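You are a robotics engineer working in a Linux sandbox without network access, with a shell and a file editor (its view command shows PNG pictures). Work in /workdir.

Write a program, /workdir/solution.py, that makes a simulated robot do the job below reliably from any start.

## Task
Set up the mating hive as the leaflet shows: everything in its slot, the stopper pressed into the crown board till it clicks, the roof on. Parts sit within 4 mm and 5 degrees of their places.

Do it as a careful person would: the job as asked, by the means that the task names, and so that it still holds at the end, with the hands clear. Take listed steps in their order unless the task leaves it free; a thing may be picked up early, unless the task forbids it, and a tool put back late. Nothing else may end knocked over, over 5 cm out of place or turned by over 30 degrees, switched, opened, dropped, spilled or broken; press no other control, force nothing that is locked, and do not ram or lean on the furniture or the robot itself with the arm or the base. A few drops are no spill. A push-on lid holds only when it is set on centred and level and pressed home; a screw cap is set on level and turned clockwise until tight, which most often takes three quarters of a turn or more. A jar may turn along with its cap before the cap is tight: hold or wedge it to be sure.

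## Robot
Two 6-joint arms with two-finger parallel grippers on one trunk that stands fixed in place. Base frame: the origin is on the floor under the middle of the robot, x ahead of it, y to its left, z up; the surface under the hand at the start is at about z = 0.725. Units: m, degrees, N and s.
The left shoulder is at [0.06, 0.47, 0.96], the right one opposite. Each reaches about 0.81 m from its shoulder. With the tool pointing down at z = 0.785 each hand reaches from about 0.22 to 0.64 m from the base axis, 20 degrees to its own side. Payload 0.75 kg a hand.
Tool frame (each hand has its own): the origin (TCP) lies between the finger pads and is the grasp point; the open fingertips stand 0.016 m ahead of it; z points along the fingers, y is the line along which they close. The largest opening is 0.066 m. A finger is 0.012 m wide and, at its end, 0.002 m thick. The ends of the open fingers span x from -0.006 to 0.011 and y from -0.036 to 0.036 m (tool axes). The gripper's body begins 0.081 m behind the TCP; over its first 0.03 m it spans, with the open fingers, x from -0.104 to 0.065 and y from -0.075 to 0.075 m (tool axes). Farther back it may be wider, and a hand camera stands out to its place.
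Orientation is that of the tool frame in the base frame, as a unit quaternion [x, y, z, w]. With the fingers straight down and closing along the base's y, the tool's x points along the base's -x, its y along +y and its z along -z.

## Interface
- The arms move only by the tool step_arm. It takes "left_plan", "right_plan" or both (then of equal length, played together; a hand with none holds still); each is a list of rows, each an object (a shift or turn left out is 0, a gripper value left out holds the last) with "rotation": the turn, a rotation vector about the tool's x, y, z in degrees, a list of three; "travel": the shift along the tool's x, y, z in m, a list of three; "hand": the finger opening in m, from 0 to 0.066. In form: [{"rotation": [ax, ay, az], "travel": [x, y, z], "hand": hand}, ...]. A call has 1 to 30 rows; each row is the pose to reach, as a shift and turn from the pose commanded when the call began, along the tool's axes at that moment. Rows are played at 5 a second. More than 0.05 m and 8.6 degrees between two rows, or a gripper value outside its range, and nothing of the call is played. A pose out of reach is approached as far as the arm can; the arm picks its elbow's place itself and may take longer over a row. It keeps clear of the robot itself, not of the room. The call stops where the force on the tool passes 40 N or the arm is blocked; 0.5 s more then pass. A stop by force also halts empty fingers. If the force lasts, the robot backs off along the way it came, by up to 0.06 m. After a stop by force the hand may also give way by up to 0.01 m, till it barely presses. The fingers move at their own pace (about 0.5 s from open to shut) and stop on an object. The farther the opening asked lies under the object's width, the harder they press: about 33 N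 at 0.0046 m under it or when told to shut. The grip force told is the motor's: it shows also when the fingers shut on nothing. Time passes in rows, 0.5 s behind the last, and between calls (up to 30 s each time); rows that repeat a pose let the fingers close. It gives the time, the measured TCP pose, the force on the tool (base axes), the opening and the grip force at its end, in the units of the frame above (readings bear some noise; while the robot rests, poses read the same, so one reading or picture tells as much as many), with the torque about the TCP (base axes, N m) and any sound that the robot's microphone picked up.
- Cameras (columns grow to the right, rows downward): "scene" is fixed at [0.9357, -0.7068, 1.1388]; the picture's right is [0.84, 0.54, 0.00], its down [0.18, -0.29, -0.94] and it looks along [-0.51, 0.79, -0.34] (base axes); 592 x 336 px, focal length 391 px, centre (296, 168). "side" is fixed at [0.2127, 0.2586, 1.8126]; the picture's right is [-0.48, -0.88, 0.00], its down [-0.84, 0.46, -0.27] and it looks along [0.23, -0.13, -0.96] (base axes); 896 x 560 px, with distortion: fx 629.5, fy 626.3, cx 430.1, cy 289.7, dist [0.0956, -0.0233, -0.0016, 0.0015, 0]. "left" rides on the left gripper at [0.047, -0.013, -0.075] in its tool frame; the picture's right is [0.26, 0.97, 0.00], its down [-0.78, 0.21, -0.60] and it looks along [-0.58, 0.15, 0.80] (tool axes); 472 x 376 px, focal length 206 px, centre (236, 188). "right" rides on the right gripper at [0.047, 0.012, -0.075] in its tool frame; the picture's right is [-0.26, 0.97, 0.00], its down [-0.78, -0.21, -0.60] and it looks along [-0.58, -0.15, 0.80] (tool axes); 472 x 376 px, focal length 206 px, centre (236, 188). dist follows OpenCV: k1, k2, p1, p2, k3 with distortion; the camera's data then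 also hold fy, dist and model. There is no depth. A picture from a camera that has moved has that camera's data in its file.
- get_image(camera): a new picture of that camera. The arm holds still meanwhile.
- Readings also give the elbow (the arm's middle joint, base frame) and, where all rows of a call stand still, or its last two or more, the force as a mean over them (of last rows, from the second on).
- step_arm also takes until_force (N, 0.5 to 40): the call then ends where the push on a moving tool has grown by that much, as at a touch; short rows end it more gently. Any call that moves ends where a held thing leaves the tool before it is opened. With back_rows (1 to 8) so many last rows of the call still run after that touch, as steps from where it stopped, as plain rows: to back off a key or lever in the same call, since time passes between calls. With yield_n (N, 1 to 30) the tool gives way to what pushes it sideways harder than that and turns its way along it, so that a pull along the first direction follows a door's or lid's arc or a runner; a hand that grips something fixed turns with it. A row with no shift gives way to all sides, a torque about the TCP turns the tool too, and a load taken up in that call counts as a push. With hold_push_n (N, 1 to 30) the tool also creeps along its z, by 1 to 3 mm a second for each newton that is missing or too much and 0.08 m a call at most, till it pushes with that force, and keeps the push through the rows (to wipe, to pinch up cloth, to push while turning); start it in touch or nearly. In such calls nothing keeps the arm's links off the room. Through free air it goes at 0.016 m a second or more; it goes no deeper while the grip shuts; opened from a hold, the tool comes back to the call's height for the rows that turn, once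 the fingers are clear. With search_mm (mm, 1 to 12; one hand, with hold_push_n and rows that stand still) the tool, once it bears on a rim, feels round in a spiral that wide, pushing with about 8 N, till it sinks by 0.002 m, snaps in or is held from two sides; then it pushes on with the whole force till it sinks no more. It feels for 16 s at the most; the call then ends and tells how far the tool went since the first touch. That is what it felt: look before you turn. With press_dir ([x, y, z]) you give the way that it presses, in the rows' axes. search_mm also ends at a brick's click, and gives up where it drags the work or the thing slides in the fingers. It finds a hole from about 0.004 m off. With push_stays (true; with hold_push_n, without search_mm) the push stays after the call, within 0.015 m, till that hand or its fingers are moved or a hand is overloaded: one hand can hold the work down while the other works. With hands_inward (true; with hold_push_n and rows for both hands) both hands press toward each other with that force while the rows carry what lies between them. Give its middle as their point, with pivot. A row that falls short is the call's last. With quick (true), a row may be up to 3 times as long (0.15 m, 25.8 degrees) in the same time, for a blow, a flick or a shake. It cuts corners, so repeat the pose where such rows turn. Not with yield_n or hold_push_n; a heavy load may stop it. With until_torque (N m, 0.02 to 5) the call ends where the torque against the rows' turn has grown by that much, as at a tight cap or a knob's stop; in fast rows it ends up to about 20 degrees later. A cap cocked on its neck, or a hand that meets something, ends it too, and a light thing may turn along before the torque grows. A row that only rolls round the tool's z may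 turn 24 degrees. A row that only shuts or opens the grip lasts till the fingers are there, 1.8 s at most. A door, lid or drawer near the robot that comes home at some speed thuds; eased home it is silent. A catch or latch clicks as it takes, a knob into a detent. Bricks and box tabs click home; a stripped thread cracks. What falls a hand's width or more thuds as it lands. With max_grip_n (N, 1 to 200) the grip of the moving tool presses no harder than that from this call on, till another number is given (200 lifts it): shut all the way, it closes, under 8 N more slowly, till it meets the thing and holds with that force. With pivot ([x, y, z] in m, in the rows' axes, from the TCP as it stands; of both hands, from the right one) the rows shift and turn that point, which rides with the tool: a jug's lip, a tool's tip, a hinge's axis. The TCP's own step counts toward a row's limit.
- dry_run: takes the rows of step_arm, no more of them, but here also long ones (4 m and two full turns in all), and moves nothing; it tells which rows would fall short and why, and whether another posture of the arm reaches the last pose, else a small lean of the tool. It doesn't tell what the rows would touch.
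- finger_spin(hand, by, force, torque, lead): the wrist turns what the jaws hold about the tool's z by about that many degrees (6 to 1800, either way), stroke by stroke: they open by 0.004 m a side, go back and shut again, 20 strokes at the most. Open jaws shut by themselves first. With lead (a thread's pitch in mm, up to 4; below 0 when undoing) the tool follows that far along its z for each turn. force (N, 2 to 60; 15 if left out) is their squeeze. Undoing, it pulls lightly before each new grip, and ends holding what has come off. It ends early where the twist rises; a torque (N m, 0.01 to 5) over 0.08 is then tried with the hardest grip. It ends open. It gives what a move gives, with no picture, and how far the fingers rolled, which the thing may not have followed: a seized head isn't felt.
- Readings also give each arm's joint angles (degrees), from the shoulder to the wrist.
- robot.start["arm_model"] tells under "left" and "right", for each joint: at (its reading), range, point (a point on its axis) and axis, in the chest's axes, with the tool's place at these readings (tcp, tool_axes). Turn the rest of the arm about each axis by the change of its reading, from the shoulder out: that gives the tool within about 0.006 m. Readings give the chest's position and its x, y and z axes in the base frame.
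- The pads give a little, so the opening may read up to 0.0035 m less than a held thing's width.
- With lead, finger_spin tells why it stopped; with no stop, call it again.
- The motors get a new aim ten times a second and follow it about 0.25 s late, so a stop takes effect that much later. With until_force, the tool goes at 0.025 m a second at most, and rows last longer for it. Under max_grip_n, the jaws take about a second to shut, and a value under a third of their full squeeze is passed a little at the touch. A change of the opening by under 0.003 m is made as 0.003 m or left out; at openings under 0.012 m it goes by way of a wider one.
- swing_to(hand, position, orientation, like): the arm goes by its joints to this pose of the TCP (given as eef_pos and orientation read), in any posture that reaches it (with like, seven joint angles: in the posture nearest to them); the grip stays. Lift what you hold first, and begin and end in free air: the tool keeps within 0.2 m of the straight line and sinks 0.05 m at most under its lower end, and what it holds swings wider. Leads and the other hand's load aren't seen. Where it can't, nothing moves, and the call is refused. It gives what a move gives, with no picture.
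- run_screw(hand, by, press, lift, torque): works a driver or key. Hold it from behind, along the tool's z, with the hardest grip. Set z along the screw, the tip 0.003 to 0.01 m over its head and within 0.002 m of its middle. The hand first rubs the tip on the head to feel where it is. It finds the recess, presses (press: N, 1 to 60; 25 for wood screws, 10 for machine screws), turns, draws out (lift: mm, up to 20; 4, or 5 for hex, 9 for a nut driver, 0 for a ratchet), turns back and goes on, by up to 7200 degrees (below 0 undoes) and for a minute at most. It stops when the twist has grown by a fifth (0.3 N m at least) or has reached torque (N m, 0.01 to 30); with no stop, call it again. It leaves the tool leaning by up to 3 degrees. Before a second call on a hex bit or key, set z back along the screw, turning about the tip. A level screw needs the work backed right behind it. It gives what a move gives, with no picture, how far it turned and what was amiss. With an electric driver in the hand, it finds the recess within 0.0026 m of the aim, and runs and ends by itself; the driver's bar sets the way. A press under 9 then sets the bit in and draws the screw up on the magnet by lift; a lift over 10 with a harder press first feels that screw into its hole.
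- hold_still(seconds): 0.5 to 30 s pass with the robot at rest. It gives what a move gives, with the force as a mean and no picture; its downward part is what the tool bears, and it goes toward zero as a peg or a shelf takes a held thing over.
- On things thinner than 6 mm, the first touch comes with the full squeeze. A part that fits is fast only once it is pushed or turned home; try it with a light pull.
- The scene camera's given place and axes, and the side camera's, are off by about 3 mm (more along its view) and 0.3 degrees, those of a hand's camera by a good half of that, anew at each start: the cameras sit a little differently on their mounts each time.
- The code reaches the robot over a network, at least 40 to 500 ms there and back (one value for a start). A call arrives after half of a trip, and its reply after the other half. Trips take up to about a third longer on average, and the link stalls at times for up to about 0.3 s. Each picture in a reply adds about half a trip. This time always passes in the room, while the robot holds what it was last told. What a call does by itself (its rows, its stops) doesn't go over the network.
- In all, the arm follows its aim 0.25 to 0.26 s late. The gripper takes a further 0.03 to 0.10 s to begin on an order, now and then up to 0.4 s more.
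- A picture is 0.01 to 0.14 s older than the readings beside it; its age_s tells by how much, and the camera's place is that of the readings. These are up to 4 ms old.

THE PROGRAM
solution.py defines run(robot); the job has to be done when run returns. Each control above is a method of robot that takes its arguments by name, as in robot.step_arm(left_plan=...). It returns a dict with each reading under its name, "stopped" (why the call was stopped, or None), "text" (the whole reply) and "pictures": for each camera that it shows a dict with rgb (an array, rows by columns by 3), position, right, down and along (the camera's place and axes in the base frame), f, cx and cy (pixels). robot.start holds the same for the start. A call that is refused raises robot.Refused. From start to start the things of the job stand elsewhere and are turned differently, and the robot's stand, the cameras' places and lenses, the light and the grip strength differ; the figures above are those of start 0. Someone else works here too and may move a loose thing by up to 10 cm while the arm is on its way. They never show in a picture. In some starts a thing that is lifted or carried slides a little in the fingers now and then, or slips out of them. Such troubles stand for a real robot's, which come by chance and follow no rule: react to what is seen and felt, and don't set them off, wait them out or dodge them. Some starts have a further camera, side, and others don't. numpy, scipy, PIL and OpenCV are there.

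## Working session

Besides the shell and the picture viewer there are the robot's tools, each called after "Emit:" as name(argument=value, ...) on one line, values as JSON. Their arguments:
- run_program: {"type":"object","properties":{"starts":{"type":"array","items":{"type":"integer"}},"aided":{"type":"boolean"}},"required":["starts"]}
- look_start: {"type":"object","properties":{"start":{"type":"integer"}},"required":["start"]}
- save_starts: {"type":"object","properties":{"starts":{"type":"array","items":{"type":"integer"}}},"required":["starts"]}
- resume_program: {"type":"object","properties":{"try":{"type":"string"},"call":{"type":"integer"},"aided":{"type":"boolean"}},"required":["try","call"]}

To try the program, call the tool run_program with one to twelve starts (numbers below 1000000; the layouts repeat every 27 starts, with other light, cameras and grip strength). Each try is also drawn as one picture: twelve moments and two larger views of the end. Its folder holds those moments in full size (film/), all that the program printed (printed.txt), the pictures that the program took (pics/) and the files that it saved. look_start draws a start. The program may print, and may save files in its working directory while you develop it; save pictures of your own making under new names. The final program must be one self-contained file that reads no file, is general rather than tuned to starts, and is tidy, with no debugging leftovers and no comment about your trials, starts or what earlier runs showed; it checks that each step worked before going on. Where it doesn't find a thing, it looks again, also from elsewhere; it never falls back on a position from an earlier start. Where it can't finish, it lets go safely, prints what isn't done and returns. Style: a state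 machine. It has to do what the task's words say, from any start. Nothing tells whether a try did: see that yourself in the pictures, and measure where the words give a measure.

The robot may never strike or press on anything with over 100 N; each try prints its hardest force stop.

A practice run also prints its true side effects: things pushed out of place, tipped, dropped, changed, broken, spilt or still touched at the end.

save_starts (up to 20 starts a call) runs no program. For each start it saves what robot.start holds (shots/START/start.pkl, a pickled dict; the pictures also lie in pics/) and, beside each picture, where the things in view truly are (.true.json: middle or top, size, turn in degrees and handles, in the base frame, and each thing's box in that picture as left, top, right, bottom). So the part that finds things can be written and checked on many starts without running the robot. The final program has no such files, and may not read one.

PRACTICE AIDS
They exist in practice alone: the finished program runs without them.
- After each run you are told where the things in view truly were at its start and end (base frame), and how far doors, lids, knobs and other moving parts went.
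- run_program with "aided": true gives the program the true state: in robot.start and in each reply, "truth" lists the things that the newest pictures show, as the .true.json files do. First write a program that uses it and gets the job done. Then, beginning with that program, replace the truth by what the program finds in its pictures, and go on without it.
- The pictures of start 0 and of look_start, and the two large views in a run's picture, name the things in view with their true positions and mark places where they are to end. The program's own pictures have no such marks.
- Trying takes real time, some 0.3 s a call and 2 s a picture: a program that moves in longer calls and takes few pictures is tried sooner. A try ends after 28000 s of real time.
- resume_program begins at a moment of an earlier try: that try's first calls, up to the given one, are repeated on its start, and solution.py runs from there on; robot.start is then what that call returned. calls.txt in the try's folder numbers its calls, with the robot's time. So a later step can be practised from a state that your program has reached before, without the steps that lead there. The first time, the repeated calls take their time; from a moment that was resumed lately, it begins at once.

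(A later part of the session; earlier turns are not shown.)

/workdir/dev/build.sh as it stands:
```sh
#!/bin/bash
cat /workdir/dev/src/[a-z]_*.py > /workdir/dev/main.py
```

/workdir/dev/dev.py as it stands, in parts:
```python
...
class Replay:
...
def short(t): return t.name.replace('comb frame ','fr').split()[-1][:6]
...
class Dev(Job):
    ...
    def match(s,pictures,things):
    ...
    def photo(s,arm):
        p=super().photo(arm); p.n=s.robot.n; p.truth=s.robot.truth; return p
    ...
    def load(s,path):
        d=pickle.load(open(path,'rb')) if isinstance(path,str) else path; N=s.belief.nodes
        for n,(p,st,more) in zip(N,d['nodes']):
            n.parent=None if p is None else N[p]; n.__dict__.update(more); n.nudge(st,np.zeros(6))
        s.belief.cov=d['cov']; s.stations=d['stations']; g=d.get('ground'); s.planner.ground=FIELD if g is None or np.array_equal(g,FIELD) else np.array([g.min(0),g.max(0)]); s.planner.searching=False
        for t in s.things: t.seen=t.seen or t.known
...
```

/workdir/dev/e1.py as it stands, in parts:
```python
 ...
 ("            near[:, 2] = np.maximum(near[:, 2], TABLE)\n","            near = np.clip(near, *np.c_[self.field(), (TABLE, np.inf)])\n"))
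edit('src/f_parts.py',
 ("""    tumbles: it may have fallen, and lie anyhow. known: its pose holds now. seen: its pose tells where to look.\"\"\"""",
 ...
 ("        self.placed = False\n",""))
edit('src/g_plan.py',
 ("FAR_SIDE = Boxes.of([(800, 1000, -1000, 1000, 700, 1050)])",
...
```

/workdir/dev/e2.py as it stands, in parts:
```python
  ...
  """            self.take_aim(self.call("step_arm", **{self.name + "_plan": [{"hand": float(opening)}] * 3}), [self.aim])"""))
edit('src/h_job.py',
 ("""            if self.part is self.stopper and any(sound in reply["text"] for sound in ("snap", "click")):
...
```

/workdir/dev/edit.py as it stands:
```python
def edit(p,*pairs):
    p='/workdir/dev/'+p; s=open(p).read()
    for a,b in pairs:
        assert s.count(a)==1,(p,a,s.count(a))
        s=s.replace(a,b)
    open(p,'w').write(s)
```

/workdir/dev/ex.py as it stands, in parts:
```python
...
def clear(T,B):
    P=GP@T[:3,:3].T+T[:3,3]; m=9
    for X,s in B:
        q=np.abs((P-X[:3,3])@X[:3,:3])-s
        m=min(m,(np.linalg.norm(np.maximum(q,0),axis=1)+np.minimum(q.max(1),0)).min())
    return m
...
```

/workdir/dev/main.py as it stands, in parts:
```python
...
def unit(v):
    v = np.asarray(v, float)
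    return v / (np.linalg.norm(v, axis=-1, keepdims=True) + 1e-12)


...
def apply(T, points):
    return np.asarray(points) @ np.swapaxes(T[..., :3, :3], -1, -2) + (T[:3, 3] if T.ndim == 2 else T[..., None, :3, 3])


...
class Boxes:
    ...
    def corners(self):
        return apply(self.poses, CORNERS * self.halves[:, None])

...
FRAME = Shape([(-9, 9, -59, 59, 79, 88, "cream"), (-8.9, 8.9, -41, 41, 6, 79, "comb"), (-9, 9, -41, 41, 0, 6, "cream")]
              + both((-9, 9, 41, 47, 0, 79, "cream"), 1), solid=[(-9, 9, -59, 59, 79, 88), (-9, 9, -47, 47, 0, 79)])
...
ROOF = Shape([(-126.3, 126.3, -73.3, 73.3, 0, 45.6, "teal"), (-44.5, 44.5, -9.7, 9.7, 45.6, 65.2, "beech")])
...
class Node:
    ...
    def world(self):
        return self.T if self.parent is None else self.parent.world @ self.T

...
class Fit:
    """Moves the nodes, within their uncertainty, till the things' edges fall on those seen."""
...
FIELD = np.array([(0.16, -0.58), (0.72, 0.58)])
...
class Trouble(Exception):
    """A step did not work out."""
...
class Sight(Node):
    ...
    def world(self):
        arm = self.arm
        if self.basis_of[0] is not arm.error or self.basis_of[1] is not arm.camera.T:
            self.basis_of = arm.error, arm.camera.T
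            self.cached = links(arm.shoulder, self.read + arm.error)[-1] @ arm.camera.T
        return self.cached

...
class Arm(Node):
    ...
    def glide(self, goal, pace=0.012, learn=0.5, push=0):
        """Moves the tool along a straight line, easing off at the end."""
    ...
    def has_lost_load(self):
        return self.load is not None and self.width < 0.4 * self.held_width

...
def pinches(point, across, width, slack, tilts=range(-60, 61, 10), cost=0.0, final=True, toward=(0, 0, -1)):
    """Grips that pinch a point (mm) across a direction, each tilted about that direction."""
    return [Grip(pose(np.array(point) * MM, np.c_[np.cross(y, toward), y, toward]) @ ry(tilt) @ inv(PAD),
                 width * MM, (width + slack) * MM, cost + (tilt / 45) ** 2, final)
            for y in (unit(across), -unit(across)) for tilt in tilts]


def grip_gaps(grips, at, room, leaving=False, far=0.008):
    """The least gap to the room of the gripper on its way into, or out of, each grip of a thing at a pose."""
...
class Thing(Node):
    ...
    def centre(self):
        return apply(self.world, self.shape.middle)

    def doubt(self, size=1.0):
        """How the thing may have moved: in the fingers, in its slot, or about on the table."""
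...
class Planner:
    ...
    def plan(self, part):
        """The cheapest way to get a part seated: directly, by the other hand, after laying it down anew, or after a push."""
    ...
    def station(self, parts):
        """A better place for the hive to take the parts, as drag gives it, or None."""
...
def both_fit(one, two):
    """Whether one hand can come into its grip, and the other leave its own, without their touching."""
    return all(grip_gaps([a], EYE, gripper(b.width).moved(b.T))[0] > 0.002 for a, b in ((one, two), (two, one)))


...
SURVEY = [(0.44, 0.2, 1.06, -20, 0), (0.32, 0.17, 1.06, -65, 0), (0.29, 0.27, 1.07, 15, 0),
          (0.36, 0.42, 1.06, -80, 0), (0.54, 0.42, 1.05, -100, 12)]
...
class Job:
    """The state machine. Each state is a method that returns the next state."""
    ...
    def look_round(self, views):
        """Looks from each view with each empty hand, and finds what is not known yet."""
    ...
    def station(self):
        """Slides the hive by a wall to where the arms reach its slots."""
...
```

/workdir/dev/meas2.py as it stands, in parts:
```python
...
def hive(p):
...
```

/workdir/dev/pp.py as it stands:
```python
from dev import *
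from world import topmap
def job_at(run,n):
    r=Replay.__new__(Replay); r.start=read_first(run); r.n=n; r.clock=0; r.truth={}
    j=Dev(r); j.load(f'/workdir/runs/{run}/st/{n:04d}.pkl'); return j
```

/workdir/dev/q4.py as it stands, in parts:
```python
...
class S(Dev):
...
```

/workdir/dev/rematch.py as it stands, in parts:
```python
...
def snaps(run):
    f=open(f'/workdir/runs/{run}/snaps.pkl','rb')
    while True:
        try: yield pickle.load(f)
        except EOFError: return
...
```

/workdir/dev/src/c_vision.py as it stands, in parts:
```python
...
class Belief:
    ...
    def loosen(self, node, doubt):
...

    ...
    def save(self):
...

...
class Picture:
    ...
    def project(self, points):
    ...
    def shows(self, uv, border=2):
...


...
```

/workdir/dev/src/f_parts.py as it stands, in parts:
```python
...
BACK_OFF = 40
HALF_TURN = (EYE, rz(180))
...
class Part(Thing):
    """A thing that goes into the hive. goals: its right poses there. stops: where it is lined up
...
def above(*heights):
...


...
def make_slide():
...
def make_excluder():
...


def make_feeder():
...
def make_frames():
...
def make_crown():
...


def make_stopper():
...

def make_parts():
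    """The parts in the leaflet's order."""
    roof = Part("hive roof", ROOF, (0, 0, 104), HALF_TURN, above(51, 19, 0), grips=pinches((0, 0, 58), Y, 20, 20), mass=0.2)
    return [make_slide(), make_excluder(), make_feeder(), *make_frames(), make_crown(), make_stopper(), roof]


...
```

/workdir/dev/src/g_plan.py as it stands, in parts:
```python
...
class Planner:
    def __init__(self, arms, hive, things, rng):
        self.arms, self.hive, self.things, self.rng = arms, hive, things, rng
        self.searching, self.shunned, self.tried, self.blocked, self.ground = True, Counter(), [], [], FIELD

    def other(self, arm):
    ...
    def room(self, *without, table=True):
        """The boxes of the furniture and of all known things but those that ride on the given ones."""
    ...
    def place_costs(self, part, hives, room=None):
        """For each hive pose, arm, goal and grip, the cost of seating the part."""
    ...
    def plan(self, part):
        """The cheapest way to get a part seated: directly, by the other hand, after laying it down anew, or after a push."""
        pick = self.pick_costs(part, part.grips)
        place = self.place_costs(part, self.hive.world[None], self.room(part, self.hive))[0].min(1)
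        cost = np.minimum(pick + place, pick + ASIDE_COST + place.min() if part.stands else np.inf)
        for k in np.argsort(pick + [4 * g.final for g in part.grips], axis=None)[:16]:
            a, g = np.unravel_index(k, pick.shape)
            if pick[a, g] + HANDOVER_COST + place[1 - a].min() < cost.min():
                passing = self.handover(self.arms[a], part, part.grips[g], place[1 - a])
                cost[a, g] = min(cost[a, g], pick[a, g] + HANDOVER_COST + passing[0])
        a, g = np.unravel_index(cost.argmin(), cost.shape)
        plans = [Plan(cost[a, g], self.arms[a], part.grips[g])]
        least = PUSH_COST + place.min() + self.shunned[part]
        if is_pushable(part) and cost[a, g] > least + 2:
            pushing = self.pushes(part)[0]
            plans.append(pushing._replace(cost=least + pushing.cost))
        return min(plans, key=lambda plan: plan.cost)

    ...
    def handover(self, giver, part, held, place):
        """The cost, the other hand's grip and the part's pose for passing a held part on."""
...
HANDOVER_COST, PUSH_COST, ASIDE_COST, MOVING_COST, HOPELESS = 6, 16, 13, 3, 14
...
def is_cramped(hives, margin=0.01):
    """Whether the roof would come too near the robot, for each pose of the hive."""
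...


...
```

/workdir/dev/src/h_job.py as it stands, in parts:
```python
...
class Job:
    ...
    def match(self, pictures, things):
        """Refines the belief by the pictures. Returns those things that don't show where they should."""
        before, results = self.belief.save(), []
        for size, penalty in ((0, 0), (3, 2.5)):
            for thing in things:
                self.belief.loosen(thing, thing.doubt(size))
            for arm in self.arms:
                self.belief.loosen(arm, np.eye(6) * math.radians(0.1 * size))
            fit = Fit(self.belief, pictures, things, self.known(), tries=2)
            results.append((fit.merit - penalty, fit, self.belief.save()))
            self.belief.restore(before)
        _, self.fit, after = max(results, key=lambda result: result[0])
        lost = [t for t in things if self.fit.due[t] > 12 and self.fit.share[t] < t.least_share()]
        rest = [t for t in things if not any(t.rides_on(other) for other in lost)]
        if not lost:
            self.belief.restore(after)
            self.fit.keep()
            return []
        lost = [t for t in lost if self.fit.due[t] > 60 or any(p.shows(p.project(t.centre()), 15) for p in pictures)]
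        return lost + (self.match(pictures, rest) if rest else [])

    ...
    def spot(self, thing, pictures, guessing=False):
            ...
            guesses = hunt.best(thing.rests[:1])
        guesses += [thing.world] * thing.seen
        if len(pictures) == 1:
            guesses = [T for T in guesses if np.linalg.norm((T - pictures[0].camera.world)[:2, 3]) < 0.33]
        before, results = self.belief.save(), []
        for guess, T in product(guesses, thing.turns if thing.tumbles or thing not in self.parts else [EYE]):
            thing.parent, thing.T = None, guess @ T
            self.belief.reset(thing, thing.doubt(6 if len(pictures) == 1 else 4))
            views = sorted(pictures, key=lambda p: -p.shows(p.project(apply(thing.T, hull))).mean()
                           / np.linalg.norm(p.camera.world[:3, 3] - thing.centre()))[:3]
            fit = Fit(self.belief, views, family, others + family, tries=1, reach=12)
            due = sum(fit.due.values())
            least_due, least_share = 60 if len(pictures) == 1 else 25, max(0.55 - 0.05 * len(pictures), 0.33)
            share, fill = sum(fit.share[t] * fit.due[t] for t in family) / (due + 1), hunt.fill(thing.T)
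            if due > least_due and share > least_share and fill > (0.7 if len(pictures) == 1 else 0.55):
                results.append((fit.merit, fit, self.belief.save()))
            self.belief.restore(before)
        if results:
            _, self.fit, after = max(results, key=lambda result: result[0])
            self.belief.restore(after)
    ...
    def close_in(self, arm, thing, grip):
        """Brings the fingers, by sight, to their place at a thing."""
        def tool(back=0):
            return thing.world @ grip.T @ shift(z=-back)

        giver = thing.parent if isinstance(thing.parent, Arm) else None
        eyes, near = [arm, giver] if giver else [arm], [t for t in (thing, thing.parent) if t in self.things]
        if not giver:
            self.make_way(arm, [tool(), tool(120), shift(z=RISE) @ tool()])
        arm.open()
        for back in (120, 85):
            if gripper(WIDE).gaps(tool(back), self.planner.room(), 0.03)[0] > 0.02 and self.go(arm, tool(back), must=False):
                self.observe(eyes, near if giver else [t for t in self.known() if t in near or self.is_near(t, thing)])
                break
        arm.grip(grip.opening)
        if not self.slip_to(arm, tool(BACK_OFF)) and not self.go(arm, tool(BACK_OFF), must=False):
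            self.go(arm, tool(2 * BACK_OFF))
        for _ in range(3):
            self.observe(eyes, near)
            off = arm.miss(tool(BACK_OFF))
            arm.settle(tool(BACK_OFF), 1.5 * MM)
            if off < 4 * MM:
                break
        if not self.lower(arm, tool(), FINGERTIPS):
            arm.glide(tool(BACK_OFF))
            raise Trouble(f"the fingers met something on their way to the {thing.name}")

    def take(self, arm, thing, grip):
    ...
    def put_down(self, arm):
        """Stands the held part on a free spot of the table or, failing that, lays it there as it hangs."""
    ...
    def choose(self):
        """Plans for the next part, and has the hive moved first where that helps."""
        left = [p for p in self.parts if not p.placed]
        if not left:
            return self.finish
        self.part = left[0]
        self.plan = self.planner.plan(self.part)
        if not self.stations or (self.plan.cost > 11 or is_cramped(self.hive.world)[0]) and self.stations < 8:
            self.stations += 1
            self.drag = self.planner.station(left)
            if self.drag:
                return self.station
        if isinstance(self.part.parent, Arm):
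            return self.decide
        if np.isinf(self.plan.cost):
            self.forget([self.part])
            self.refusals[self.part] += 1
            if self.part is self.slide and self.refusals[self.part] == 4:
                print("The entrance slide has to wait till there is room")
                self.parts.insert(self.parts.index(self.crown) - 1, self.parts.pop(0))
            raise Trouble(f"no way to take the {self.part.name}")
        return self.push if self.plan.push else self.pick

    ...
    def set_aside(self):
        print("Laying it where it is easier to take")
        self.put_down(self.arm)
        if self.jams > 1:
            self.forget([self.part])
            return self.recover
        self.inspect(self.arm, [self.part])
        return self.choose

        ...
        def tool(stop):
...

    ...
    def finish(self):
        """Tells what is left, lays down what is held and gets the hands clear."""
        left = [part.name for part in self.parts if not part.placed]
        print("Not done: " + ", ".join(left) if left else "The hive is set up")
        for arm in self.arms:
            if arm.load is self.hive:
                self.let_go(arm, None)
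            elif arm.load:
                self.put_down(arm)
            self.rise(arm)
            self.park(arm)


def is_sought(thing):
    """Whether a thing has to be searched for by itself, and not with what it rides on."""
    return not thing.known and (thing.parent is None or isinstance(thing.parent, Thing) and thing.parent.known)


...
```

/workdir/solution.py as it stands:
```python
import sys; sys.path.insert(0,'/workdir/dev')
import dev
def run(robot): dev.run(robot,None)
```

```bash
cd /workdir/dev; head -24 ../runs/054_start1030/log.txt | cut -c1-200; grep -n -B6 -A12 "Trouble" ../runs/054_start1030/log.txt | cut -c1-200; cat > q5.py <<'E'
from q4 import *
import main
F=main.Fit
class G(F):
    def __init__(s,belief,pictures,things,scene,tries=3,reach=60):
        T0=things[0].world.copy(); super().__init__(belief,pictures,things,scene,tries,reach)
        if tries==1 and things[0].name=='mating hive':
            T=things[0].world; print('   fit',''.join(p.camera.arm.name[0] for p in pictures),T0[:2,3]*1000,'->',T[:2,3]*1000,'yaw %.0f'%math.degrees(math.atan2(T[1,0],T[0,0])),'merit %.1f share %.2f due %.0f z %.1f'%(s.merit,s.share[things[0]],s.due[things[0]],s.z@s.z))
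main.Fit=G
r=Replay(sys.argv[1]); j=S(r); j.pics=[]
try: j.look_round(SURVEY)
except Stop: pass
E
python q5.py 054_start1030 | cut -c1-200
```

```text
   3     4s spot crown board 1 True 0.76/156 [0.55 0.34 0.74] 0.4s board[-3. -3.  0.] y+0 t0/0
   5    11s match l board 0.71/185  0.1s board[-11.  -3.   0.] y+0 t0/0
   5    11s spot mating hive 1 True 0.62/435 [0.38 0.04 0.78] 0.8s hive[-11.  -3.   0.] y+0 t0/0
   7    17s match l hive 0.64/360 board 0.76/122  0.3s hive[-12.  -3.   0.] y-0 t0/0 board[-10.  -3.   0.] y-0 t0/0
   7    17s spot hive roof 1 True 0.63/177 [0.31 0.35 0.76] 0.5s roof[-10.  -2.  -0.] y-0 t0/0
   9    23s match l hive 0.56/204 roof 0.55/189 board 0.76/112  0.4s hive[-12.  -2.   0.] y+0 t0/0 roof[-11.   0.  -0.] y-0 t0/0
  11    28s match l hive 0.53/157 roof 0.42/100 board 0.75/155  0.3s hive[-10.  -1.   0.] y+0 t0/0 roof[-10.   0.  -0.] y+0 t0/0
  15    36s match r hive 0.74/242  0.3s hive[-10.  -7.   0.] y+4 t0/0 roof[-10.  -1.  -0.] y+0 t0/0
  15    36s spot frame holder 1 True 0.45/159 [ 0.46 -0.24  0.74] 3.0s holder[ 7. -3.  0.] y+3 t0/0
  17    44s match r hive 0.69/261 roof 0.27/6 holder 0.42/134 board 0.73/81 exclud 0.28/65 fr1 0.53/60 fr2 0.58/67 fr3 0.85/60 fr4 0.65/88  1.0s hive[-3. -3.  0.] y+2 t0/0 roof[-10.   0.  -0.] y+1 t0/
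  17    44s spot fondant feeder 1 True 0.59/93 [ 0.26 -0.14  0.77] 0.2s feeder[ 1. -6.  0.] y+2 t0/0
  19    50s match r hive 0.73/199 holder 0.47/125 feeder 0.66/46 exclud 0.49/42 fr1 0.52/27 fr2 0.42/8 fr3 0.50/50 fr4 0.81/87  0.8s hive[-4.  0.  0.] y+2 t0/0 roof[-9.  1. -0.] y+1 t0/0
  21    55s match r hive 0.62/135 roof 0.65/36 holder 0.50/93 board 0.69/55 feeder 0.66/16 exclud 0.28/50 fr1 0.51/76 fr2 0.48/80 fr3 0.42/82 fr4 0.42/86  1.1s hive[-4. -1.  0.] y+1 t0/0 roof[-8. -3. 
  23    60s match r hive 0.56/142 roof 0.61/30 holder 0.47/60 board 0.64/72 exclud 0.37/24 fr1 0.74/88 fr2 0.43/90 fr3 0.43/98 fr4 0.46/68  1.1s hive[-2.  1.  0.] y+1 t0/0 roof[-5. -1. -0.] y+1 t0/0
  24    66s spot mating hive 10 True 0.60/800 [0.41 0.06 0.78] 5.2s hive[18.  9. -0.] y+1 t0/0
  24    66s spot leaflet 10 True 0.52/378 [ 0.66 -0.04  0.86] 2.1s 
  24    66s spot slide holder 10 True 0.55/167 [ 0.27 -0.29  0.74] 1.7s holder[5. 2. 0.] y+1 t0/0
  24    66s spot stopper 10 True 0.75/78 [ 0.43 -0.42  0.74] 1.4s stoppe[7. 5. 0.] y+41 t0/0
  24    66s spot entrance slide 10 True 0.66/89 [ 0.24 -0.27  0.74] 9.2s slide[5. 1. 2.] y+0 t97/81
  26    89s match r hive 0.56/193 leafle 0.81/22 holder 0.62/104 board 0.66/4 feeder 0.62/61 holder 0.53/152 stoppe 0.58/49 fr1 0.63/119 fr2 0.66/118 fr3 0.54/110 fr4 0.68/27  1.3s hive[21. 10. -0.] y
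  28    95s match r holder 0.55/122 feeder 0.58/77 holder 0.61/108 exclud 0.28/99 fr1 0.77/156 fr2 0.60/214 fr3 0.71/118 fr4 0.88/103  1.0s hive[21. 10. -0.] y+1 t0/0 roof[-4. -1. -0.] y+1 t0/0
  28    95s spot entrance slide 2 True 0.66/143 [ 0.24 -0.27  0.73] 6.7s slide[4. 0. 0.] y+1 t82/81
  28    95s ALL hive[21. 10. -0.] y+1 t0/0 roof[-4. -1. -0.] y+1 t0/0 holder[4. 3. 0.] y+0 t0/0 board[-7.  5.  0.] y+1 t0/0 feeder[2. 1. 0.] y+1 t0/0 holder[5. 1. 0.] y+0 t0/0 slide[4. 0. 0.] y+1 t82/
Sliding the hive within reach
22-  28    95s spot entrance slide 2 True 0.66/143 [ 0.24 -0.27  0.73] 6.7s slide[4. 0. 0.] y+1 t82/81
23-  28    95s ALL hive[21. 10. -0.] y+1 t0/0 roof[-4. -1. -0.] y+1 t0/0 holder[4. 3. 0.] y+0 t0/0 board[-7.  5.  0.] y+1 t0/0 feeder[2. 1. 0.] y+1 t0/0 holder[5. 1. 0.] y+0 t0/0 slide[4. 0. 0.] y+1 t
24-Sliding the hive within reach
25-  28    95s take left mating hive tilt 0 q [-45.  54.  52.   0.  75.  27.] w 14.0
26-  31   132s match l hive 0.50/388 fr1 0.71/124  0.4s hive[20.  9. -0.] y+2 t0/0 fr1[ 4.  5. -1.] y+1 t1/0
27-  34   137s match l hive 0.09/318 LOST ['mating hive'] 0.3s hive[-47.   1.  -0.] y+3 t0/0
28:Trouble: not where it was: mating hive
29-  37   141s match l leafle 0.38/97 holder 0.30/120 feeder 0.77/19 holder 0.69/44 exclud 0.28/25 fr1 0.71/149 fr2 0.74/101 fr3 0.76/91 fr4 0.71/86  1.0s roof[-5. -1. -0.] y+1 t0/0
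30-  40   150s match r roof 0.28/83 leafle 0.51/75 board 0.61/64 feeder 0.79/71 fr2 0.63/9  0.7s roof[-7.  2. -0.] y+1 t0/0
31-  40   150s spot mating hive 2 False  [0.41 0.06 0.78] 2.9s 
32-  42   157s match r roof 0.67/142 leafle 0.30/125 holder 0.46/137 feeder 0.75/26 fr1 0.40/35 fr2 0.58/28  1.4s roof[-4.  4. -0.] y+1 t0/0
33-  42   157s spot mating hive 3 True 0.64/1548 [0.46 0.06 0.78] 4.4s hive[-1.  5.  0.] y+0 t0/0
34-Sliding the hive within reach
35-  43   191s take left mating hive tilt 0 q [-51.  50.  59.   0.  71.  24.] w 14.0
36-  45   197s match l hive 0.61/595 fr1 0.70/145  0.4s hive[-1.  5.  0.] y+1 t0/0 fr1[ 1.  6. -0.] y-0 t0/0
37-  48   201s match l hive 0.59/433  0.3s hive[-1.  5.  0.] y+0 t0/0
38-  50   205s    lower True [-0.   0.7  0. ] miss 0.8 F [0.6, -0.3, 0.8]
39-  51   207s    width 13.8
40-  53   210s match l hive 0.58/198  0.3s hive[-1.  6. -0.] y+0 t0/0
   fit l [460.41  18.38] -> [460.86  20.89] yaw 54 merit -28.2 share 0.03 due 416 z 0.2
   fit l [460.41  18.38] -> [462.49  15.02] yaw -123 merit -27.6 share 0.03 due 412 z 0.5
   fit l [450.36  42.27] -> [451.02  58.24] yaw 106 merit -2.6 share 0.30 due 357 z 5.5
   fit l [450.36  42.27] -> [452.36  58.72] yaw -74 merit -4.5 share 0.28 due 378 z 5.1
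   fit l [396.73   6.24] -> [398.27  10.16] yaw -99 merit -22.5 share 0.07 due 390 z 0.6
   fit l [396.73   6.24] -> [393.46   9.8 ] yaw 82 merit -21.9 share 0.07 due 369 z 0.9
   fit l [432.04 -16.85] -> [436.59 -27.88] yaw 106 merit -8.5 share 0.20 due 287 z 2.1
   fit l [432.04 -16.85] -> [427.88  -9.75] yaw -72 merit -3.8 share 0.26 due 325 z 1.6
   3     4s spot crown board 1 True 0.76/156 [0.55 0.34 0.74] 0.4s board[-3. -3.  0.] y+0 t0/0
   5    11s match l board 0.71/185  0.1s board[-11.  -3.   0.] y+0 t0/0
   fit l [386.7   49.82] -> [389.8   45.75] yaw 106 merit 27.3 share 0.56 due 414 z 0.3
   fit l [386.7   49.82] -> [389.95  45.79] yaw -74 merit 34.4 share 0.62 due 435 z 0.5
   fit l [384.22  25.63] -> [385.8   41.43] yaw 106 merit 26.0 share 0.57 due 414 z 3.3
   fit l [384.22  25.63] -> [386.4   41.85] yaw -74 merit 33.2 share 0.62 due 435 z 2.9
   fit l [379.64  92.93] -> [378.06  91.55] yaw 106 merit -7.4 share 0.23 due 451 z 0.2
   fit l [379.64  92.93] -> [377.23  93.82] yaw -74 merit -8.8 share 0.23 due 481 z 0.3
   5    11s spot mating hive 1 True 0.62/435 [0.38 0.04 0.78] 0.7s hive[-11.  -3.   0.] y+0 t0/0
   7    17s match l hive 0.64/360 board 0.76/122  0.2s hive[-12.  -3.   0.] y-0 t0/0 board[-10.  -3.   0.] y-0 t0/0
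   7    17s spot hive roof 1 True 0.63/177 [0.31 0.35 0.76] 0.3s roof[-10.  -2.  -0.] y-0 t0/0
   9    23s match l hive 0.56/204 roof 0.55/189 board 0.76/112  0.3s hive[-12.  -2.   0.] y+0 t0/0 roof[-11.   0.  -0.] y-0 t0/0
  11    28s match l hive 0.53/157 roof 0.42/100 board 0.75/155  0.3s hive[-10.  -1.   0.] y+0 t0/0 roof[-10.   0.  -0.] y+0 t0/0
  15    36s match r hive 0.74/242  0.2s hive[-10.  -7.   0.] y+4 t0/0 roof[-10.  -1.  -0.] y+0 t0/0
  15    36s spot frame holder 1 True 0.45/159 [ 0.46 -0.24  0.74] 2.1s holder[ 7. -3.  0.] y+3 t0/0
  17    44s match r hive 0.69/261 roof 0.27/6 holder 0.42/134 board 0.73/81 exclud 0.28/65 fr1 0.53/60 fr2 0.58/67 fr3 0.85/60 fr4 0.65/88  0.8s hive[-3. -3.  0.] y+2 t0/0 roof[-10.   0.  -0.] y+1 t0/
  17    44s spot fondant feeder 1 True 0.59/93 [ 0.26 -0.14  0.77] 0.2s feeder[ 1. -6.  0.] y+2 t0/0
  19    50s match r hive 0.74/199 holder 0.47/125 feeder 0.65/46 exclud 0.49/42 fr1 0.51/27 fr2 0.41/8 fr3 0.50/49 fr4 0.81/87  0.6s hive[-3.  0.  0.] y+2 t0/0 roof[-10.   1.  -0.] y+1 t0/0
  21    55s match r hive 0.61/134 roof 0.66/36 holder 0.50/93 board 0.69/55 feeder 0.66/16 exclud 0.28/50 fr1 0.51/76 fr2 0.48/81 fr3 0.42/82 fr4 0.42/87  0.8s hive[-4. -1.  0.] y+1 t0/0 roof[-8. -3. 
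  23    60s match r hive 0.56/142 roof 0.61/30 holder 0.48/61 board 0.64/72 exclud 0.37/24 fr1 0.73/87 fr2 0.44/90 fr3 0.43/97 fr4 0.46/68  0.8s hive[-2.  1.  0.] y+1 t0/0 roof[-5. -1. -0.] y+1 t0/0
   fit lrl [394.59  59.1 ] -> [399.63  52.1 ] yaw 107 merit 56.2 share 0.58 due 852 z 7.2
   fit lrr [394.59  59.1 ] -> [398.7   51.84] yaw -73 merit 55.0 share 0.62 due 717 z 5.6
   fit lrr [399.06  46.44] -> [398.97  50.88] yaw -73 merit 54.2 share 0.62 due 712 z 4.8
   fit lrr [399.06  46.44] -> [398.82  51.02] yaw 107 merit 56.4 share 0.59 due 819 z 4.4
   fit lrl [438.16  62.05] -> [429.91  63.26] yaw 84 merit -48.7 share 0.10 due 889 z 6.3
   fit lrl [438.16  62.05] -> [428.42  63.71] yaw -94 merit -64.4 share 0.08 due 1122 z 5.5
   fit lll [391.83 110.13] -> [382.15 111.81] yaw -73 merit -22.7 share 0.22 due 1050 z 2.7
   fit lll [391.83 110.13] -> [379.91 115.  ] yaw 107 merit -3.8 share 0.29 due 1029 z 4.3
   fit lrr [398.76  50.62] -> [398.95  51.18] yaw -73 merit 55.1 share 0.62 due 716 z 4.0
   fit lrl [398.76  50.62] -> [399.74  51.83] yaw 107 merit 56.7 share 0.58 due 849 z 5.7
  24    66s spot mating hive 10 True 0.58/849 [0.41 0.06 0.78] 3.9s hive[20.  9.  0.] y+1 t0/0
```

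```bash
cd /workdir/dev; python - <<'E'
from edit import edit
edit('src/h_job.py',
('''            views = sorted(pictures, key=lambda p: -p.shows(p.project(apply(thing.T, hull))).mean()
                           / np.linalg.norm(p.camera.world[:3, 3] - thing.centre()))[:3]
            fit = Fit(self.belief, views, family, others + family, tries=1, reach=12)
''','''            fit = Fit(self.belief, best_views(pictures, apply(guess, hull)), family, others + family, tries=1, reach=12)
'''),
('''def is_sought(thing):''','''def best_views(pictures, corners):
    """The three pictures that show most of the corners, from nearest."""
    return sorted(pictures, key=lambda p: -p.shows(p.project(corners)).mean() / np.linalg.norm(p.camera.world[:3, 3] - corners.mean(0)))[:3]


def is_sought(thing):'''),
('''        """Refines the belief by the pictures. Returns those things that don't show where they should."""
        before, results = self.belief.save(), []
        for size, penalty in ((0, 0), (3, 2.5)):
            for thing in things:
                self.belief.loosen(thing, thing.doubt(size))
            for arm in self.arms:
                self.belief.loosen(arm, np.eye(6) * math.radians(0.1 * size))
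''','''        """Refines the belief by the pictures. Returns those things that don't show where they should.
        It allows for the things having slid and, where both hands look, for the arms being misjudged."""
        before, results = self.belief.save(), []
        for size, degrees, penalty in ((0, 0, 0), (3, 0.3, 2.5), (1, 1.5, 5))[:1 + len(pictures)]:
            for thing in things:
                self.belief.loosen(thing, thing.doubt(size))
            for arm in self.arms:
                self.belief.loosen(arm, np.eye(6) * math.radians(degrees))
'''))
E
./build.sh; python lint.py | grep -v unused; python rematch.py 054_start1032 77 99 | cut -c1-200; python q5.py 054_start1030 | tail -12 | cut -c1-200;  python q5.py 054_start1032 | grep -v "  fit" | cut -c1-250; python q5.py 054_start1034 | grep -v "  fit" | cut -c1-250
```

```text
long lines 0 lines 2396
  77     0s match lr slide 0.45/229  0.3s slide[ 8.  2. -1.] y+0 t23/22
  81     0s match lr slide 0.47/301  0.3s slide[12.  2.  1.] y-0 t22/22
  89     0s match r slide 0.63/145  0.1s slide[ 8.  2. -0.] y+0 t23/22
  95     0s match lr slide 0.45/215  0.2s slide[ 8.  2. -1.] y+0 t22/21
  99     0s match lr slide 0.46/294  0.2s slide[12.  3.  0.] y-0 t21/21
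  23    60s match r hive 0.56/142 roof 0.61/30 holder 0.48/61 board 0.64/72 exclud 0.37/24 fr1 0.73/87 fr2 0.44/90 fr3 0.43/97 fr4 0.46/68  0.7s hive[-2.  1.  0.] y+1 t0/0 roof[-5. -1. -0.] y+1 t0/0
   fit lrl [394.59  59.1 ] -> [399.63  52.1 ] yaw 107 merit 56.2 share 0.58 due 852 z 7.2
   fit lrl [394.59  59.1 ] -> [400.19  51.69] yaw -73 merit 71.3 share 0.65 due 864 z 7.7
   fit lrr [399.06  46.44] -> [398.97  50.88] yaw -73 merit 54.2 share 0.62 due 712 z 4.8
   fit lrr [399.06  46.44] -> [398.65  50.97] yaw 107 merit 42.9 share 0.56 due 688 z 4.8
   fit rll [438.16  62.05] -> [434.92  59.16] yaw 82 merit -49.2 share 0.08 due 864 z 2.4
   fit rll [438.16  62.05] -> [436.69  52.73] yaw -97 merit -50.1 share 0.09 due 908 z 3.5
   fit lll [391.83 110.13] -> [382.15 111.81] yaw -73 merit -22.7 share 0.22 due 1050 z 2.7
   fit lll [391.83 110.13] -> [379.91 115.  ] yaw 107 merit -3.8 share 0.29 due 1029 z 4.3
   fit lrr [398.76  50.62] -> [398.95  51.18] yaw -73 merit 55.1 share 0.62 due 716 z 4.0
   fit lrr [398.76  50.62] -> [398.54  51.2 ] yaw 107 merit 43.5 share 0.56 due 691 z 3.9
  24    66s spot mating hive 10 True 0.65/864 [0.39 0.05 0.78] 3.6s hive[-0.  2.  0.] y+1 t0/0
   3     4s spot crown board 1 True 0.60/193 [0.53 0.32 0.74] 0.3s board[4. 0. 0.] y-1 t0/0
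   5    13s match l board 0.58/223  0.1s board[8. 1. 0.] y-1 t0/0
   7    22s match l board 0.61/106  0.1s board[7. 2. 0.] y-0 t0/0
   7    22s spot hive roof 1 True 0.69/169 [0.32 0.36 0.76] 0.3s roof[ 8.  3. -0.] y-1 t0/0
   9    32s match l roof 0.49/157 board 0.56/155  0.1s roof[ 9.  3. -0.] y-0 t0/0 board[9. 4. 0.] y+0 t0/0
  11    37s match l roof 0.44/129 board 0.54/168  0.1s roof[ 9.  2. -0.] y-0 t0/0 board[10.  4.  0.] y+0 t0/0
  15    48s match r board 0.08/9  0.1s roof[ 9.  2. -0.] y-0 t0/0 board[10.  3.  0.] y+0 t0/0
  15    48s spot frame holder 1 True 0.39/130 [ 0.48 -0.21  0.74] 1.9s holder[3. 3. 0.] y-0 t0/0
  17    56s match r roof 0.32/23 holder 0.43/160 board 0.38/79 exclud 0.61/59 fr1 0.44/44 fr2 0.56/39 fr3 0.63/58 fr4 0.58/79  0.6s roof[ 9.  2. -0.] y-0 t0/0 holder[11. -1.  0.] y+0 t0/0
  19    64s match r holder 0.46/140 exclud 0.40/39 fr1 0.38/29 fr2 0.41/10 fr3 0.16/8 fr4 0.55/48  0.3s roof[ 9.  2. -0.] y-0 t0/0 holder[10. -0.  0.] y+0 t0/0
  21    71s match r roof 0.36/71 holder 0.42/94 board 0.28/46 exclud 0.52/24 fr1 0.59/69 fr2 0.54/70 fr3 0.40/78 fr4 0.43/81  0.6s roof[ 9.  3. -0.] y-0 t0/0 holder[12.  1.  0.] y+0 t0/0
  23    78s match r holder 0.35/95 board 0.38/71 exclud 0.51/55 fr1 0.54/86 fr2 0.64/87 fr3 0.45/89 fr4 0.46/91 LOST ['hive roof'] 1.1s roof[ 9.  3. -0.] y-0 t0/0 holder[12.  1.  0.] y+0 t0/0
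  24    84s spot mating hive 10 True 0.57/892 [0.36 0.06 0.78] 3.0s hive[11.  0.  0.] y+0 t0/0
   3     4s spot crown board 1 True 0.51/199 [0.45 0.43 0.74] 0.3s board[-5.  2.  0.] y+2 t0/0
   5    11s match l board 0.52/81  0.1s board[3. 3. 0.] y-1 t0/0
   7    20s match l board 0.57/109  0.1s board[2. 3. 0.] y-0 t0/0
   7    20s spot hive roof 1 True 0.62/171 [0.28 0.46 0.76] 0.3s roof[ 4.  2. -0.] y+0 t0/0
   9    30s match l roof 0.53/127 board 0.58/187  0.1s roof[ 5.  2. -0.] y+1 t0/0 board[4. 4. 0.] y+0 t0/0
  11    34s match l roof 0.57/157 board 0.53/213  0.1s roof[ 6.  2. -0.] y+1 t0/0 board[5. 3. 0.] y+0 t0/0
  15    44s match r   0.0s roof[ 6.  2. -0.] y+1 t0/0 board[5. 3. 0.] y+0 t0/0
  15    44s spot frame holder 1 True 0.50/151 [ 0.43 -0.12  0.74] 1.8s holder[-1.  2.  0.] y+0 t0/0
  17    51s match r roof 0.01/6 holder 0.50/129 board 0.40/87 exclud 0.57/70 fr1 0.46/94 fr2 0.57/63 fr3 0.68/51 fr4 0.67/41  0.6s roof[ 6.  2. -0.] y+1 t0/0 holder[ 1. -3.  0.] y-0 t0/0
  19    56s match r holder 0.47/112 exclud 0.39/25 fr1 0.67/117 fr2 0.74/78 fr3 0.60/46 fr4 0.44/35  0.5s roof[ 6.  2. -0.] y+1 t0/0 holder[-1. -2.  0.] y-0 t0/0
  21    63s match r roof 0.48/56 holder 0.52/92 exclud 0.53/28 fr1 0.52/71 fr2 0.67/68 fr3 0.65/73 fr4 0.54/68 LOST ['crown board'] 1.1s roof[ 4.  3. -0.] y-0 t0/0 holder[-2. -3.  0.] y-0 t0/0
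  23    69s match r holder 0.53/86 exclud 0.44/14 fr1 0.51/73 fr2 0.66/79 fr3 0.69/80 fr4 0.74/75  0.9s roof[ 4.  3. -0.] y-0 t0/0 holder[-1. -2.  0.] y-0 t0/0
  24    76s spot mating hive 10 True 0.52/969 [0.38 0.15 0.78] 3.1s hive[ 9.  4. -0.] y+1 t0/0
```

```bash
cd /workdir/dev; cat > q6.py <<'E'
# how often the widest hypothesis wins in recorded two-picture matches
from rematch import *
import dev,main,io,contextlib
from multiprocessing import Pool
dev.overlay=lambda *a,**k:None
def one(name):
    r=Replay(name); calls=[x for x in r.L[1:] if not isinstance(x[2],str)]; job=Dev(r); out=[]; M=[]; gains=[]
    F=Fit
    class G(F):
        def __init__(s,*a,**k): super().__init__(*a,**k); M.append(s.merit)
    main.Fit=G
    for S in snaps(name):
        if len(S['pics'])<2: continue
        job.load(S); pics=[]
        for n in S['pics']:
            _,a,rep=calls[n-1]; r.n=n; arm=job.arms[a['camera']=='right']; arm.call=lambda *x,**k:rep; pics.append(job.photo(arm))
        M.clear(); things=[job.things[k] for k in S['things']]; Job.match(job,pics,things) if 0 else None
        job.depth=1; job.match(pics,things)
        g=M[2]-5-max(M[0],M[1]-2.5); gains.append(g)
        if g>-1.5: out.append('%d %s %s'%(S['n'],short(things[0]),np.round(M[:3],1)))
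    main.Fit=F
    return name,len(gains),np.percentile(gains,[50,90,100]).round(1),out
if __name__=='__main__':
    runs=[os.path.basename(p) for a in sys.argv[1:] for p in sorted(glob.glob(f'/workdir/runs/{a}*'))]
    with Pool(2) as P:
        for x in P.imap(one,runs): print(*x,flush=True)
E
time python q6.py 054_start102
```

```text
054_start1023 61 [-3.7 -2.   0.1] ['101 slide [36.7 39.4 41.6]', '166 exclud [51.5 54.8 57.4]', '521 roof [28.7 32.4 33.5]']
054_start1024 66 [-3.7 -2.4  0.3] ['230 feeder [72.3 76.9 79.7]', '426 fr4 [89.5 89.9 93.4]']
054_start1025 57 [-3.7 -2.4 -1.5] ['457 board [17.1 19.4 20.7]']
054_start1026 62 [-3.9 -2.2 -0.9] ['155 exclud [56.2 59.4 61. ]', '181 exclud [55.  59.6 60.7]', '327 fr2 [86.6 88.4 90.3]']
054_start1027 63 [-4.  -2.4 -1.3] ['280 fr1 [56.8 60.2 61.4]', '398 fr4 [59.6 64.1 65.2]']
054_start1028 70 [-3.8 -2.1  0.4] ['62 slide [58.7 60.6 64.1]', '263 fr1 [88.1 91.3 92.5]', '329 fr2 [54.4 59.3 61. ]', '395 fr3 [84.  86.4 89.1]', '529 board [22.4 24.4 26. ]']
054_start1029 66 [-4.1 -2.3 -1.2] ['388 fr3 [ 87.2  99.3 100.3]', '571 roof [23.6 26.7 28. ]']
real	3m6.267s
user	5m25.971s
sys	0m4.829s
```

```bash
cd /workdir/dev; cat > q1.py <<'E'
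from pp import *
import time
np.set_printoptions(precision=3,suppress=True,linewidth=200)
for n in (29,54,212,225,439):
    j=job_at('054_start1025',n)
    P=j.planner; left=[p for p in j.parts if not p.placed]
    t=time.time(); costs=[round(float(P.plan(p).cost),1) for p in left]; t1=time.time()
    print(n,'hive',j.hive.world[:3,3],costs,'%.1fs'%(t1-t))
    d=P.station(left)
    if d:
        j.hive.T=d[3][-1]; print('   ->',d[0],d[1].name,d[2].T[:3,3],j.hive.T[:3,3],[round(float(P.plan(p).cost),1) for p in left],'%.1fs'%(time.time()-t1))
    else: print('   none')
E
python q1.py
```

```text
29 hive [ 0.496 -0.031  0.725] [inf, 5.5, 1.0, 0.2, 1.1, 0.1, 1.3, 1.2, 0.1, 0.8] 0.7s
   -> 1.3017056035437105 right [-0.003  0.059  0.086] [ 0.502 -0.04   0.725] [6.7, 0.6, 0.0, 0.5, 0.2, 1.4, inf, 1.2, 0.1, 1.2] 8.6s
54 hive [ 0.47  -0.09   0.725] [6.7, 0.0, 0.0, 0.0, 0.0, 0.3, 5.5, 1.4, 0.0, 13.0] 1.0s
   none
212 hive [ 0.467 -0.087  0.725] [0.0, 0.0, 0.3, 3.2, 1.4, 0.0, 13.0] 0.6s
   -> 2.179531204794616 right [-0.004  0.059  0.085] [ 0.388 -0.061  0.725] [0.0, 0.0, 0.0, 1.0, 1.2, 0.0, 0.2] 7.0s
225 hive [ 0.468 -0.086  0.725] [0.1, 0.0, 0.3, 3.0, 1.4, 0.0, 13.0] 0.6s
   -> 1.9943285289888977 right [-0.004  0.059  0.085] [ 0.374 -0.029  0.725] [0.0, 0.0, 0.0, 1.0, 1.2, 0.0, 0.0] 7.1s
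439 hive [ 0.466 -0.085  0.725] [1.4, 0.0, 13.0] 0.4s
   none
```

```bash
cd /workdir/dev; cat > q7.py <<'E'
from pp import *
np.set_printoptions(precision=3,suppress=True,linewidth=200)
j=job_at('054_start1025',512); P=j.planner; roof=j.roof
for x in (10,16,22,28):
  for t in (20,30,40,50):
    G=[g for s in (-1,1) for g in pinches((s*x,0,58),Y,20,20,(-t,t)) if g.T[0,2]*s<0]
    gaps=grip_gaps(G,EYE,ROOF.solid)
    C=pinches((0,0,58),Y,20,20,(0,))
    print(x,t,(gaps*1000).round(1),[[int(both_fit(a,b)) for b in G[2:]] for a in G[:2]],[int(both_fit(c,b)) for c in C for b in G[2:]], [g.T[2,0].round(1) for g in G])
E
python q7.py
```

```text
10 20 [1.  1.3 1.3 1. ] [[0, 0], [0, 0]] [0, 0, 0, 0] [np.float64(-0.3), np.float64(0.3), np.float64(0.3), np.float64(-0.3)]
10 30 [0.9 1.2 1.2 0.9] [[0, 0], [0, 0]] [0, 0, 0, 0] [np.float64(-0.5), np.float64(0.5), np.float64(0.5), np.float64(-0.5)]
10 40 [1.1 1.5 1.5 1.1] [[1, 0], [1, 1]] [0, 0, 0, 0] [np.float64(-0.6), np.float64(0.6), np.float64(0.6), np.float64(-0.6)]
10 50 [1.6 1.9 1.9 1.6] [[1, 1], [1, 1]] [0, 0, 0, 0] [np.float64(-0.8), np.float64(0.8), np.float64(0.8), np.float64(-0.8)]
16 20 [1.  1.3 1.3 1. ] [[0, 0], [0, 0]] [0, 0, 0, 0] [np.float64(-0.3), np.float64(0.3), np.float64(0.3), np.float64(-0.3)]
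16 30 [0.9 1.2 1.2 0.9] [[0, 0], [0, 0]] [0, 0, 0, 0] [np.float64(-0.5), np.float64(0.5), np.float64(0.5), np.float64(-0.5)]
16 40 [1.1 1.5 1.5 1.1] [[1, 0], [1, 1]] [0, 0, 0, 0] [np.float64(-0.6), np.float64(0.6), np.float64(0.6), np.float64(-0.6)]
16 50 [1.6 2.1 2.1 1.6] [[1, 1], [1, 1]] [0, 0, 0, 0] [np.float64(-0.8), np.float64(0.8), np.float64(0.8), np.float64(-0.8)]
22 20 [1.  1.3 1.3 1. ] [[0, 0], [0, 0]] [0, 0, 0, 0] [np.float64(-0.3), np.float64(0.3), np.float64(0.3), np.float64(-0.3)]
22 30 [0.9 1.2 1.2 0.9] [[0, 0], [1, 0]] [0, 0, 0, 0] [np.float64(-0.5), np.float64(0.5), np.float64(0.5), np.float64(-0.5)]
22 40 [1.1 1.5 1.5 1.1] [[1, 0], [1, 1]] [0, 0, 0, 0] [np.float64(-0.6), np.float64(0.6), np.float64(0.6), np.float64(-0.6)]
22 50 [1.6 2.1 2.1 1.6] [[1, 1], [1, 1]] [0, 0, 0, 0] [np.float64(-0.8), np.float64(0.8), np.float64(0.8), np.float64(-0.8)]
28 20 [1.  1.3 1.3 1. ] [[0, 0], [0, 0]] [0, 0, 0, 0] [np.float64(-0.3), np.float64(0.3), np.float64(0.3), np.float64(-0.3)]
28 30 [0.9 1.2 1.2 0.9] [[1, 0], [1, 1]] [0, 0, 0, 0] [np.float64(-0.5), np.float64(0.5), np.float64(0.5), np.float64(-0.5)]
28 40 [1.1 1.5 1.5 1.1] [[1, 0], [1, 1]] [0, 0, 0, 0] [np.float64(-0.6), np.float64(0.6), np.float64(0.6), np.float64(-0.6)]
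28 50 [1.6 2.1 2.1 1.6] [[1, 1], [1, 1]] [0, 0, 0, 0] [np.float64(-0.8), np.float64(0.8), np.float64(0.8), np.float64(-0.8)]
```

```bash
cd /workdir/dev; python - <<'E'
from edit import edit
edit('src/f_parts.py',
('''def make_parts():
    """The parts in the leaflet's order."""
    roof = Part("hive roof", ROOF, (0, 0, 104), HALF_TURN, above(51, 19, 0), grips=pinches((0, 0, 58), Y, 20, 20), mass=0.2)
    return [make_slide(), make_excluder(), make_feeder(), *make_frames(), make_crown(), make_stopper(), roof]
''','''def make_roof():
    grips = pinches((0, 0, 58), Y, 20, 20) + [g for x in (-10, 10) for g in pinches((x, 0, 58), Y, 20, 20, (-48, -40, 40, 48), 2)]
    return Part("hive roof", ROOF, (0, 0, 104), HALF_TURN, above(51, 19, 0), grips=grips, mass=0.2)


def make_parts():
    """The parts in the leaflet's order."""
    return [make_slide(), make_excluder(), make_feeder(), *make_frames(), make_crown(), make_stopper(), make_roof()]
'''))
edit('src/g_plan.py',
('''        cost = np.minimum(pick + place, pick + ASIDE_COST + place.min() if part.stands else np.inf)
''','''        cost = np.minimum(pick + place, pick + ASIDE_COST + 3 * self.laid[part] + place.min() if part.stands else np.inf)
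'''),
('''        self.searching, self.shunned, self.tried, self.blocked, self.ground = True, Counter(), [], [], FIELD
''','''        self.searching, self.ground = True, FIELD
        self.shunned, self.laid, self.tried, self.blocked = Counter(), Counter(), [], []
'''))
edit('src/h_job.py',
('''        """Plans for the next part, and has the hive moved first where that helps."""
''','''        """Plans for the next part, and has the hive moved first where that helps. Once full of frames, it can't be."""
'''),
('''        if not self.stations or (self.plan.cost > 11 or is_cramped(self.hive.world)[0]) and self.stations < 8:
''','''        later = [self.planner.plan(p) for p in (self.crown, self.stopper, self.roof) if self.part.shape is FRAME]
        awkward = any(plan.cost > 11 for plan in (self.plan, *later)) or is_cramped(self.hive.world)[0]
        if not self.stations or awkward and self.stations < 12:
'''),
('''        self.put_down(self.arm)
        if self.jams > 1:''','''        self.put_down(self.arm)
        self.planner.laid[self.part] += 1
        if self.jams > 1:'''),
('''            arm.glide(tool(BACK_OFF))
            raise Trouble(f"the fingers met''','''            arm.glide(tool(BACK_OFF))
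            self.belief.loosen(arm, np.eye(6) * math.radians(0.4))
            raise Trouble(f"the fingers met'''),
('''            elif arm.load:
                self.put_down(arm)''','''            elif arm.load and not arm.has_lost_load():
                self.put_down(arm)'''))
E
./build.sh; python lint.py | grep -v unused; cat > q1.py <<'E'
from pp import *
import time
np.set_printoptions(precision=3,suppress=True,linewidth=200)
j=job_at('054_start1025',512); P=j.planner; roof=j.roof
pl=P.plan(roof); print(pl.cost,pl.arm.name,pl.grip)
place=P.place_costs(roof,j.hive.world[None],P.room(roof,j.hive))[0].min(1)
print(P.handover(pl.arm,roof,pl.grip,place[1]))
E
python q1.py; cat stub.sh
```

```text
long lines 0 lines 2405
13.0 left Grip(T=array([[-1.   ,  0.   ,  0.   ,  0.003],
       [ 0.   ,  1.   ,  0.   ,  0.   ],
       [ 0.   ,  0.   , -1.   ,  0.064],
       [ 0.   ,  0.   ,  0.   ,  1.   ]]), width=0.02, opening=0.04, cost=0.0, final=True)
(inf, None, None)
#!/bin/bash
# stub.sh [run call]
if [ -n "$1" ]; then R="('$(basename /workdir/runs/$1*)',$2)"; else R=None; fi
echo "import sys; sys.path.insert(0,'/workdir/dev')
import dev
def run(robot): dev.run(robot,$R)" > /workdir/solution.py
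```

```bash
cd /workdir/dev; python - <<'E'
from edit import edit
edit('src/f_parts.py',
('''    grips = pinches((0, 0, 58), Y, 20, 20) + [g for x in (-10, 10) for g in pinches((x, 0, 58), Y, 20, 20, (-48, -40, 40, 48), 2)]
''','''    grips = pinches((0, 0, 58), Y, 20, 20, range(-36, 37, 18))
    for x in (-1, 1):
        grips += pinches((10 * x, 0, 58), Y, 20, 20, (-5, 5), 2.6, toward=unit((-x, 0, -1)))
'''))
E
./build.sh; python q1.py;  ./stub.sh 054_start1025 512; cat ../solution.py; grep -c . ../runs/054_start1025/calls.txt; sed -n 510,515p ../runs/054_start1025/calls.txt | cut -c1-150
```

```text
9.252345679012347 left Grip(T=array([[-0.809,  0.   , -0.588,  0.006],
       [ 0.   ,  1.   ,  0.   ,  0.   ],
       [ 0.588,  0.   , -0.809,  0.061],
       [ 0.   ,  0.   ,  0.   ,  1.   ]]), width=0.02, opening=0.04, cost=0.6400000000000001, final=True)
(np.float64(2.612345679012346), Grip(T=array([[-0.643,  0.   ,  0.766, -0.013],
       [ 0.   ,  1.   ,  0.   ,  0.   ],
       [-0.766,  0.   , -0.643,  0.064],
       [ 0.   ,  0.   ,  0.   ,  1.   ]]), width=0.02, opening=0.04, cost=2.612345679012346, final=True), array([[-0.097, -0.983,  0.156,  0.336],
       [ 0.994, -0.104, -0.038,  0.027],
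       [ 0.053,  0.151,  0.987,  0.935],
       [ 0.   ,  0.   ,  0.   ,  1.   ]]))
import sys; sys.path.insert(0,'/workdir/dev')
import dev
def run(robot): dev.run(robot,('054_start1025',512))
798
510 1111.7 s step_arm
511 1112.1 s get_image
512 1112.7 s get_image
513 1131.2 s step_arm
514 1131.7 s get_image
515 1133.7 s step_arm
```

Emit:
resume_program(try="054_start1025", call=512, aided=true)

```text
start 1025: the program ran to its end; ended at 1792 s after 291 calls; force stops 0; side effects: none; picture: runs/055_start1025/film.png
truly, at the start (base frame, m): mating hive middle [0.496, -0.024, 0.784], turned 88.0 degrees; fondant feeder middle [0.312, 0.008, 0.773], turned -32.0 degrees; comb frame middle [0.523, -0.186, 0.781], turned -88.0 degrees; comb frame middle [0.525, -0.23, 0.781], turned -88.0 degrees; comb frame middle [0.526, -0.274, 0.781], turned -88.0 degrees; comb frame middle [0.528, -0.318, 0.781], turned -88.0 degrees; queen excluder middle [0.529, -0.358, 0.786], turned -88.0 degrees; entrance slide middle [0.584, -0.415, 0.73], turned 133.0 degrees; crown board middle [0.639, 0.326, 0.736], turned 92.0 degrees; hive roof middle [0.328, 0.301, 0.758], turned -87.0 degrees; stopper middle [0.384, -0.426, 0.736], turned 75.0 degrees; slide holder middle [0.36, -0.3, 0.741], turned 0.0 degrees; frame holder middle [0.526, -0.27, 0.738], turned -88.0 degrees
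truly, at the end (base frame, m): mating hive middle [0.46, -0.072, 0.784], turned -175.0 degrees; fondant feeder middle [0.381, -0.089, 0.785], turned 5.0 degrees; comb frame middle [0.476, -0.081, 0.793], turned -175.0 degrees; comb frame middle [0.441, -0.086, 0.793], turned -175.0 degrees; comb frame middle [0.51, -0.078, 0.793], turned 5.0 degrees; comb frame middle [0.545, -0.077, 0.793], turned 5.0 degrees; queen excluder middle [0.415, -0.087, 0.786], turned -175.0 degrees; entrance slide middle [0.494, -0.002, 0.765], turned -175.0 degrees; crown board middle [0.461, -0.083, 0.848], turned 5.0 degrees; hive roof middle [0.51, 0.247, 0.758], turned -78.0 degrees; stopper middle [0.461, -0.083, 0.848], turned 118.0 degrees; slide holder middle [0.36, -0.3, 0.741], turned 0.0 degrees; frame holder middle [0.526, -0.27, 0.738], turned -88.0 degrees; leaflet middle [0.774, -0.094, 0.858], turned -81.0 degrees
Not done: hive roof x1; Trouble: the left arm was stopped (stopped in row 8 (left hand): the h x1 |  803  1792s END placed ['slide', 'exclud', 'feeder', 'fr1', 'fr2', 'fr3', 'fr4', 'board', 'stoppe'] real 293s
```

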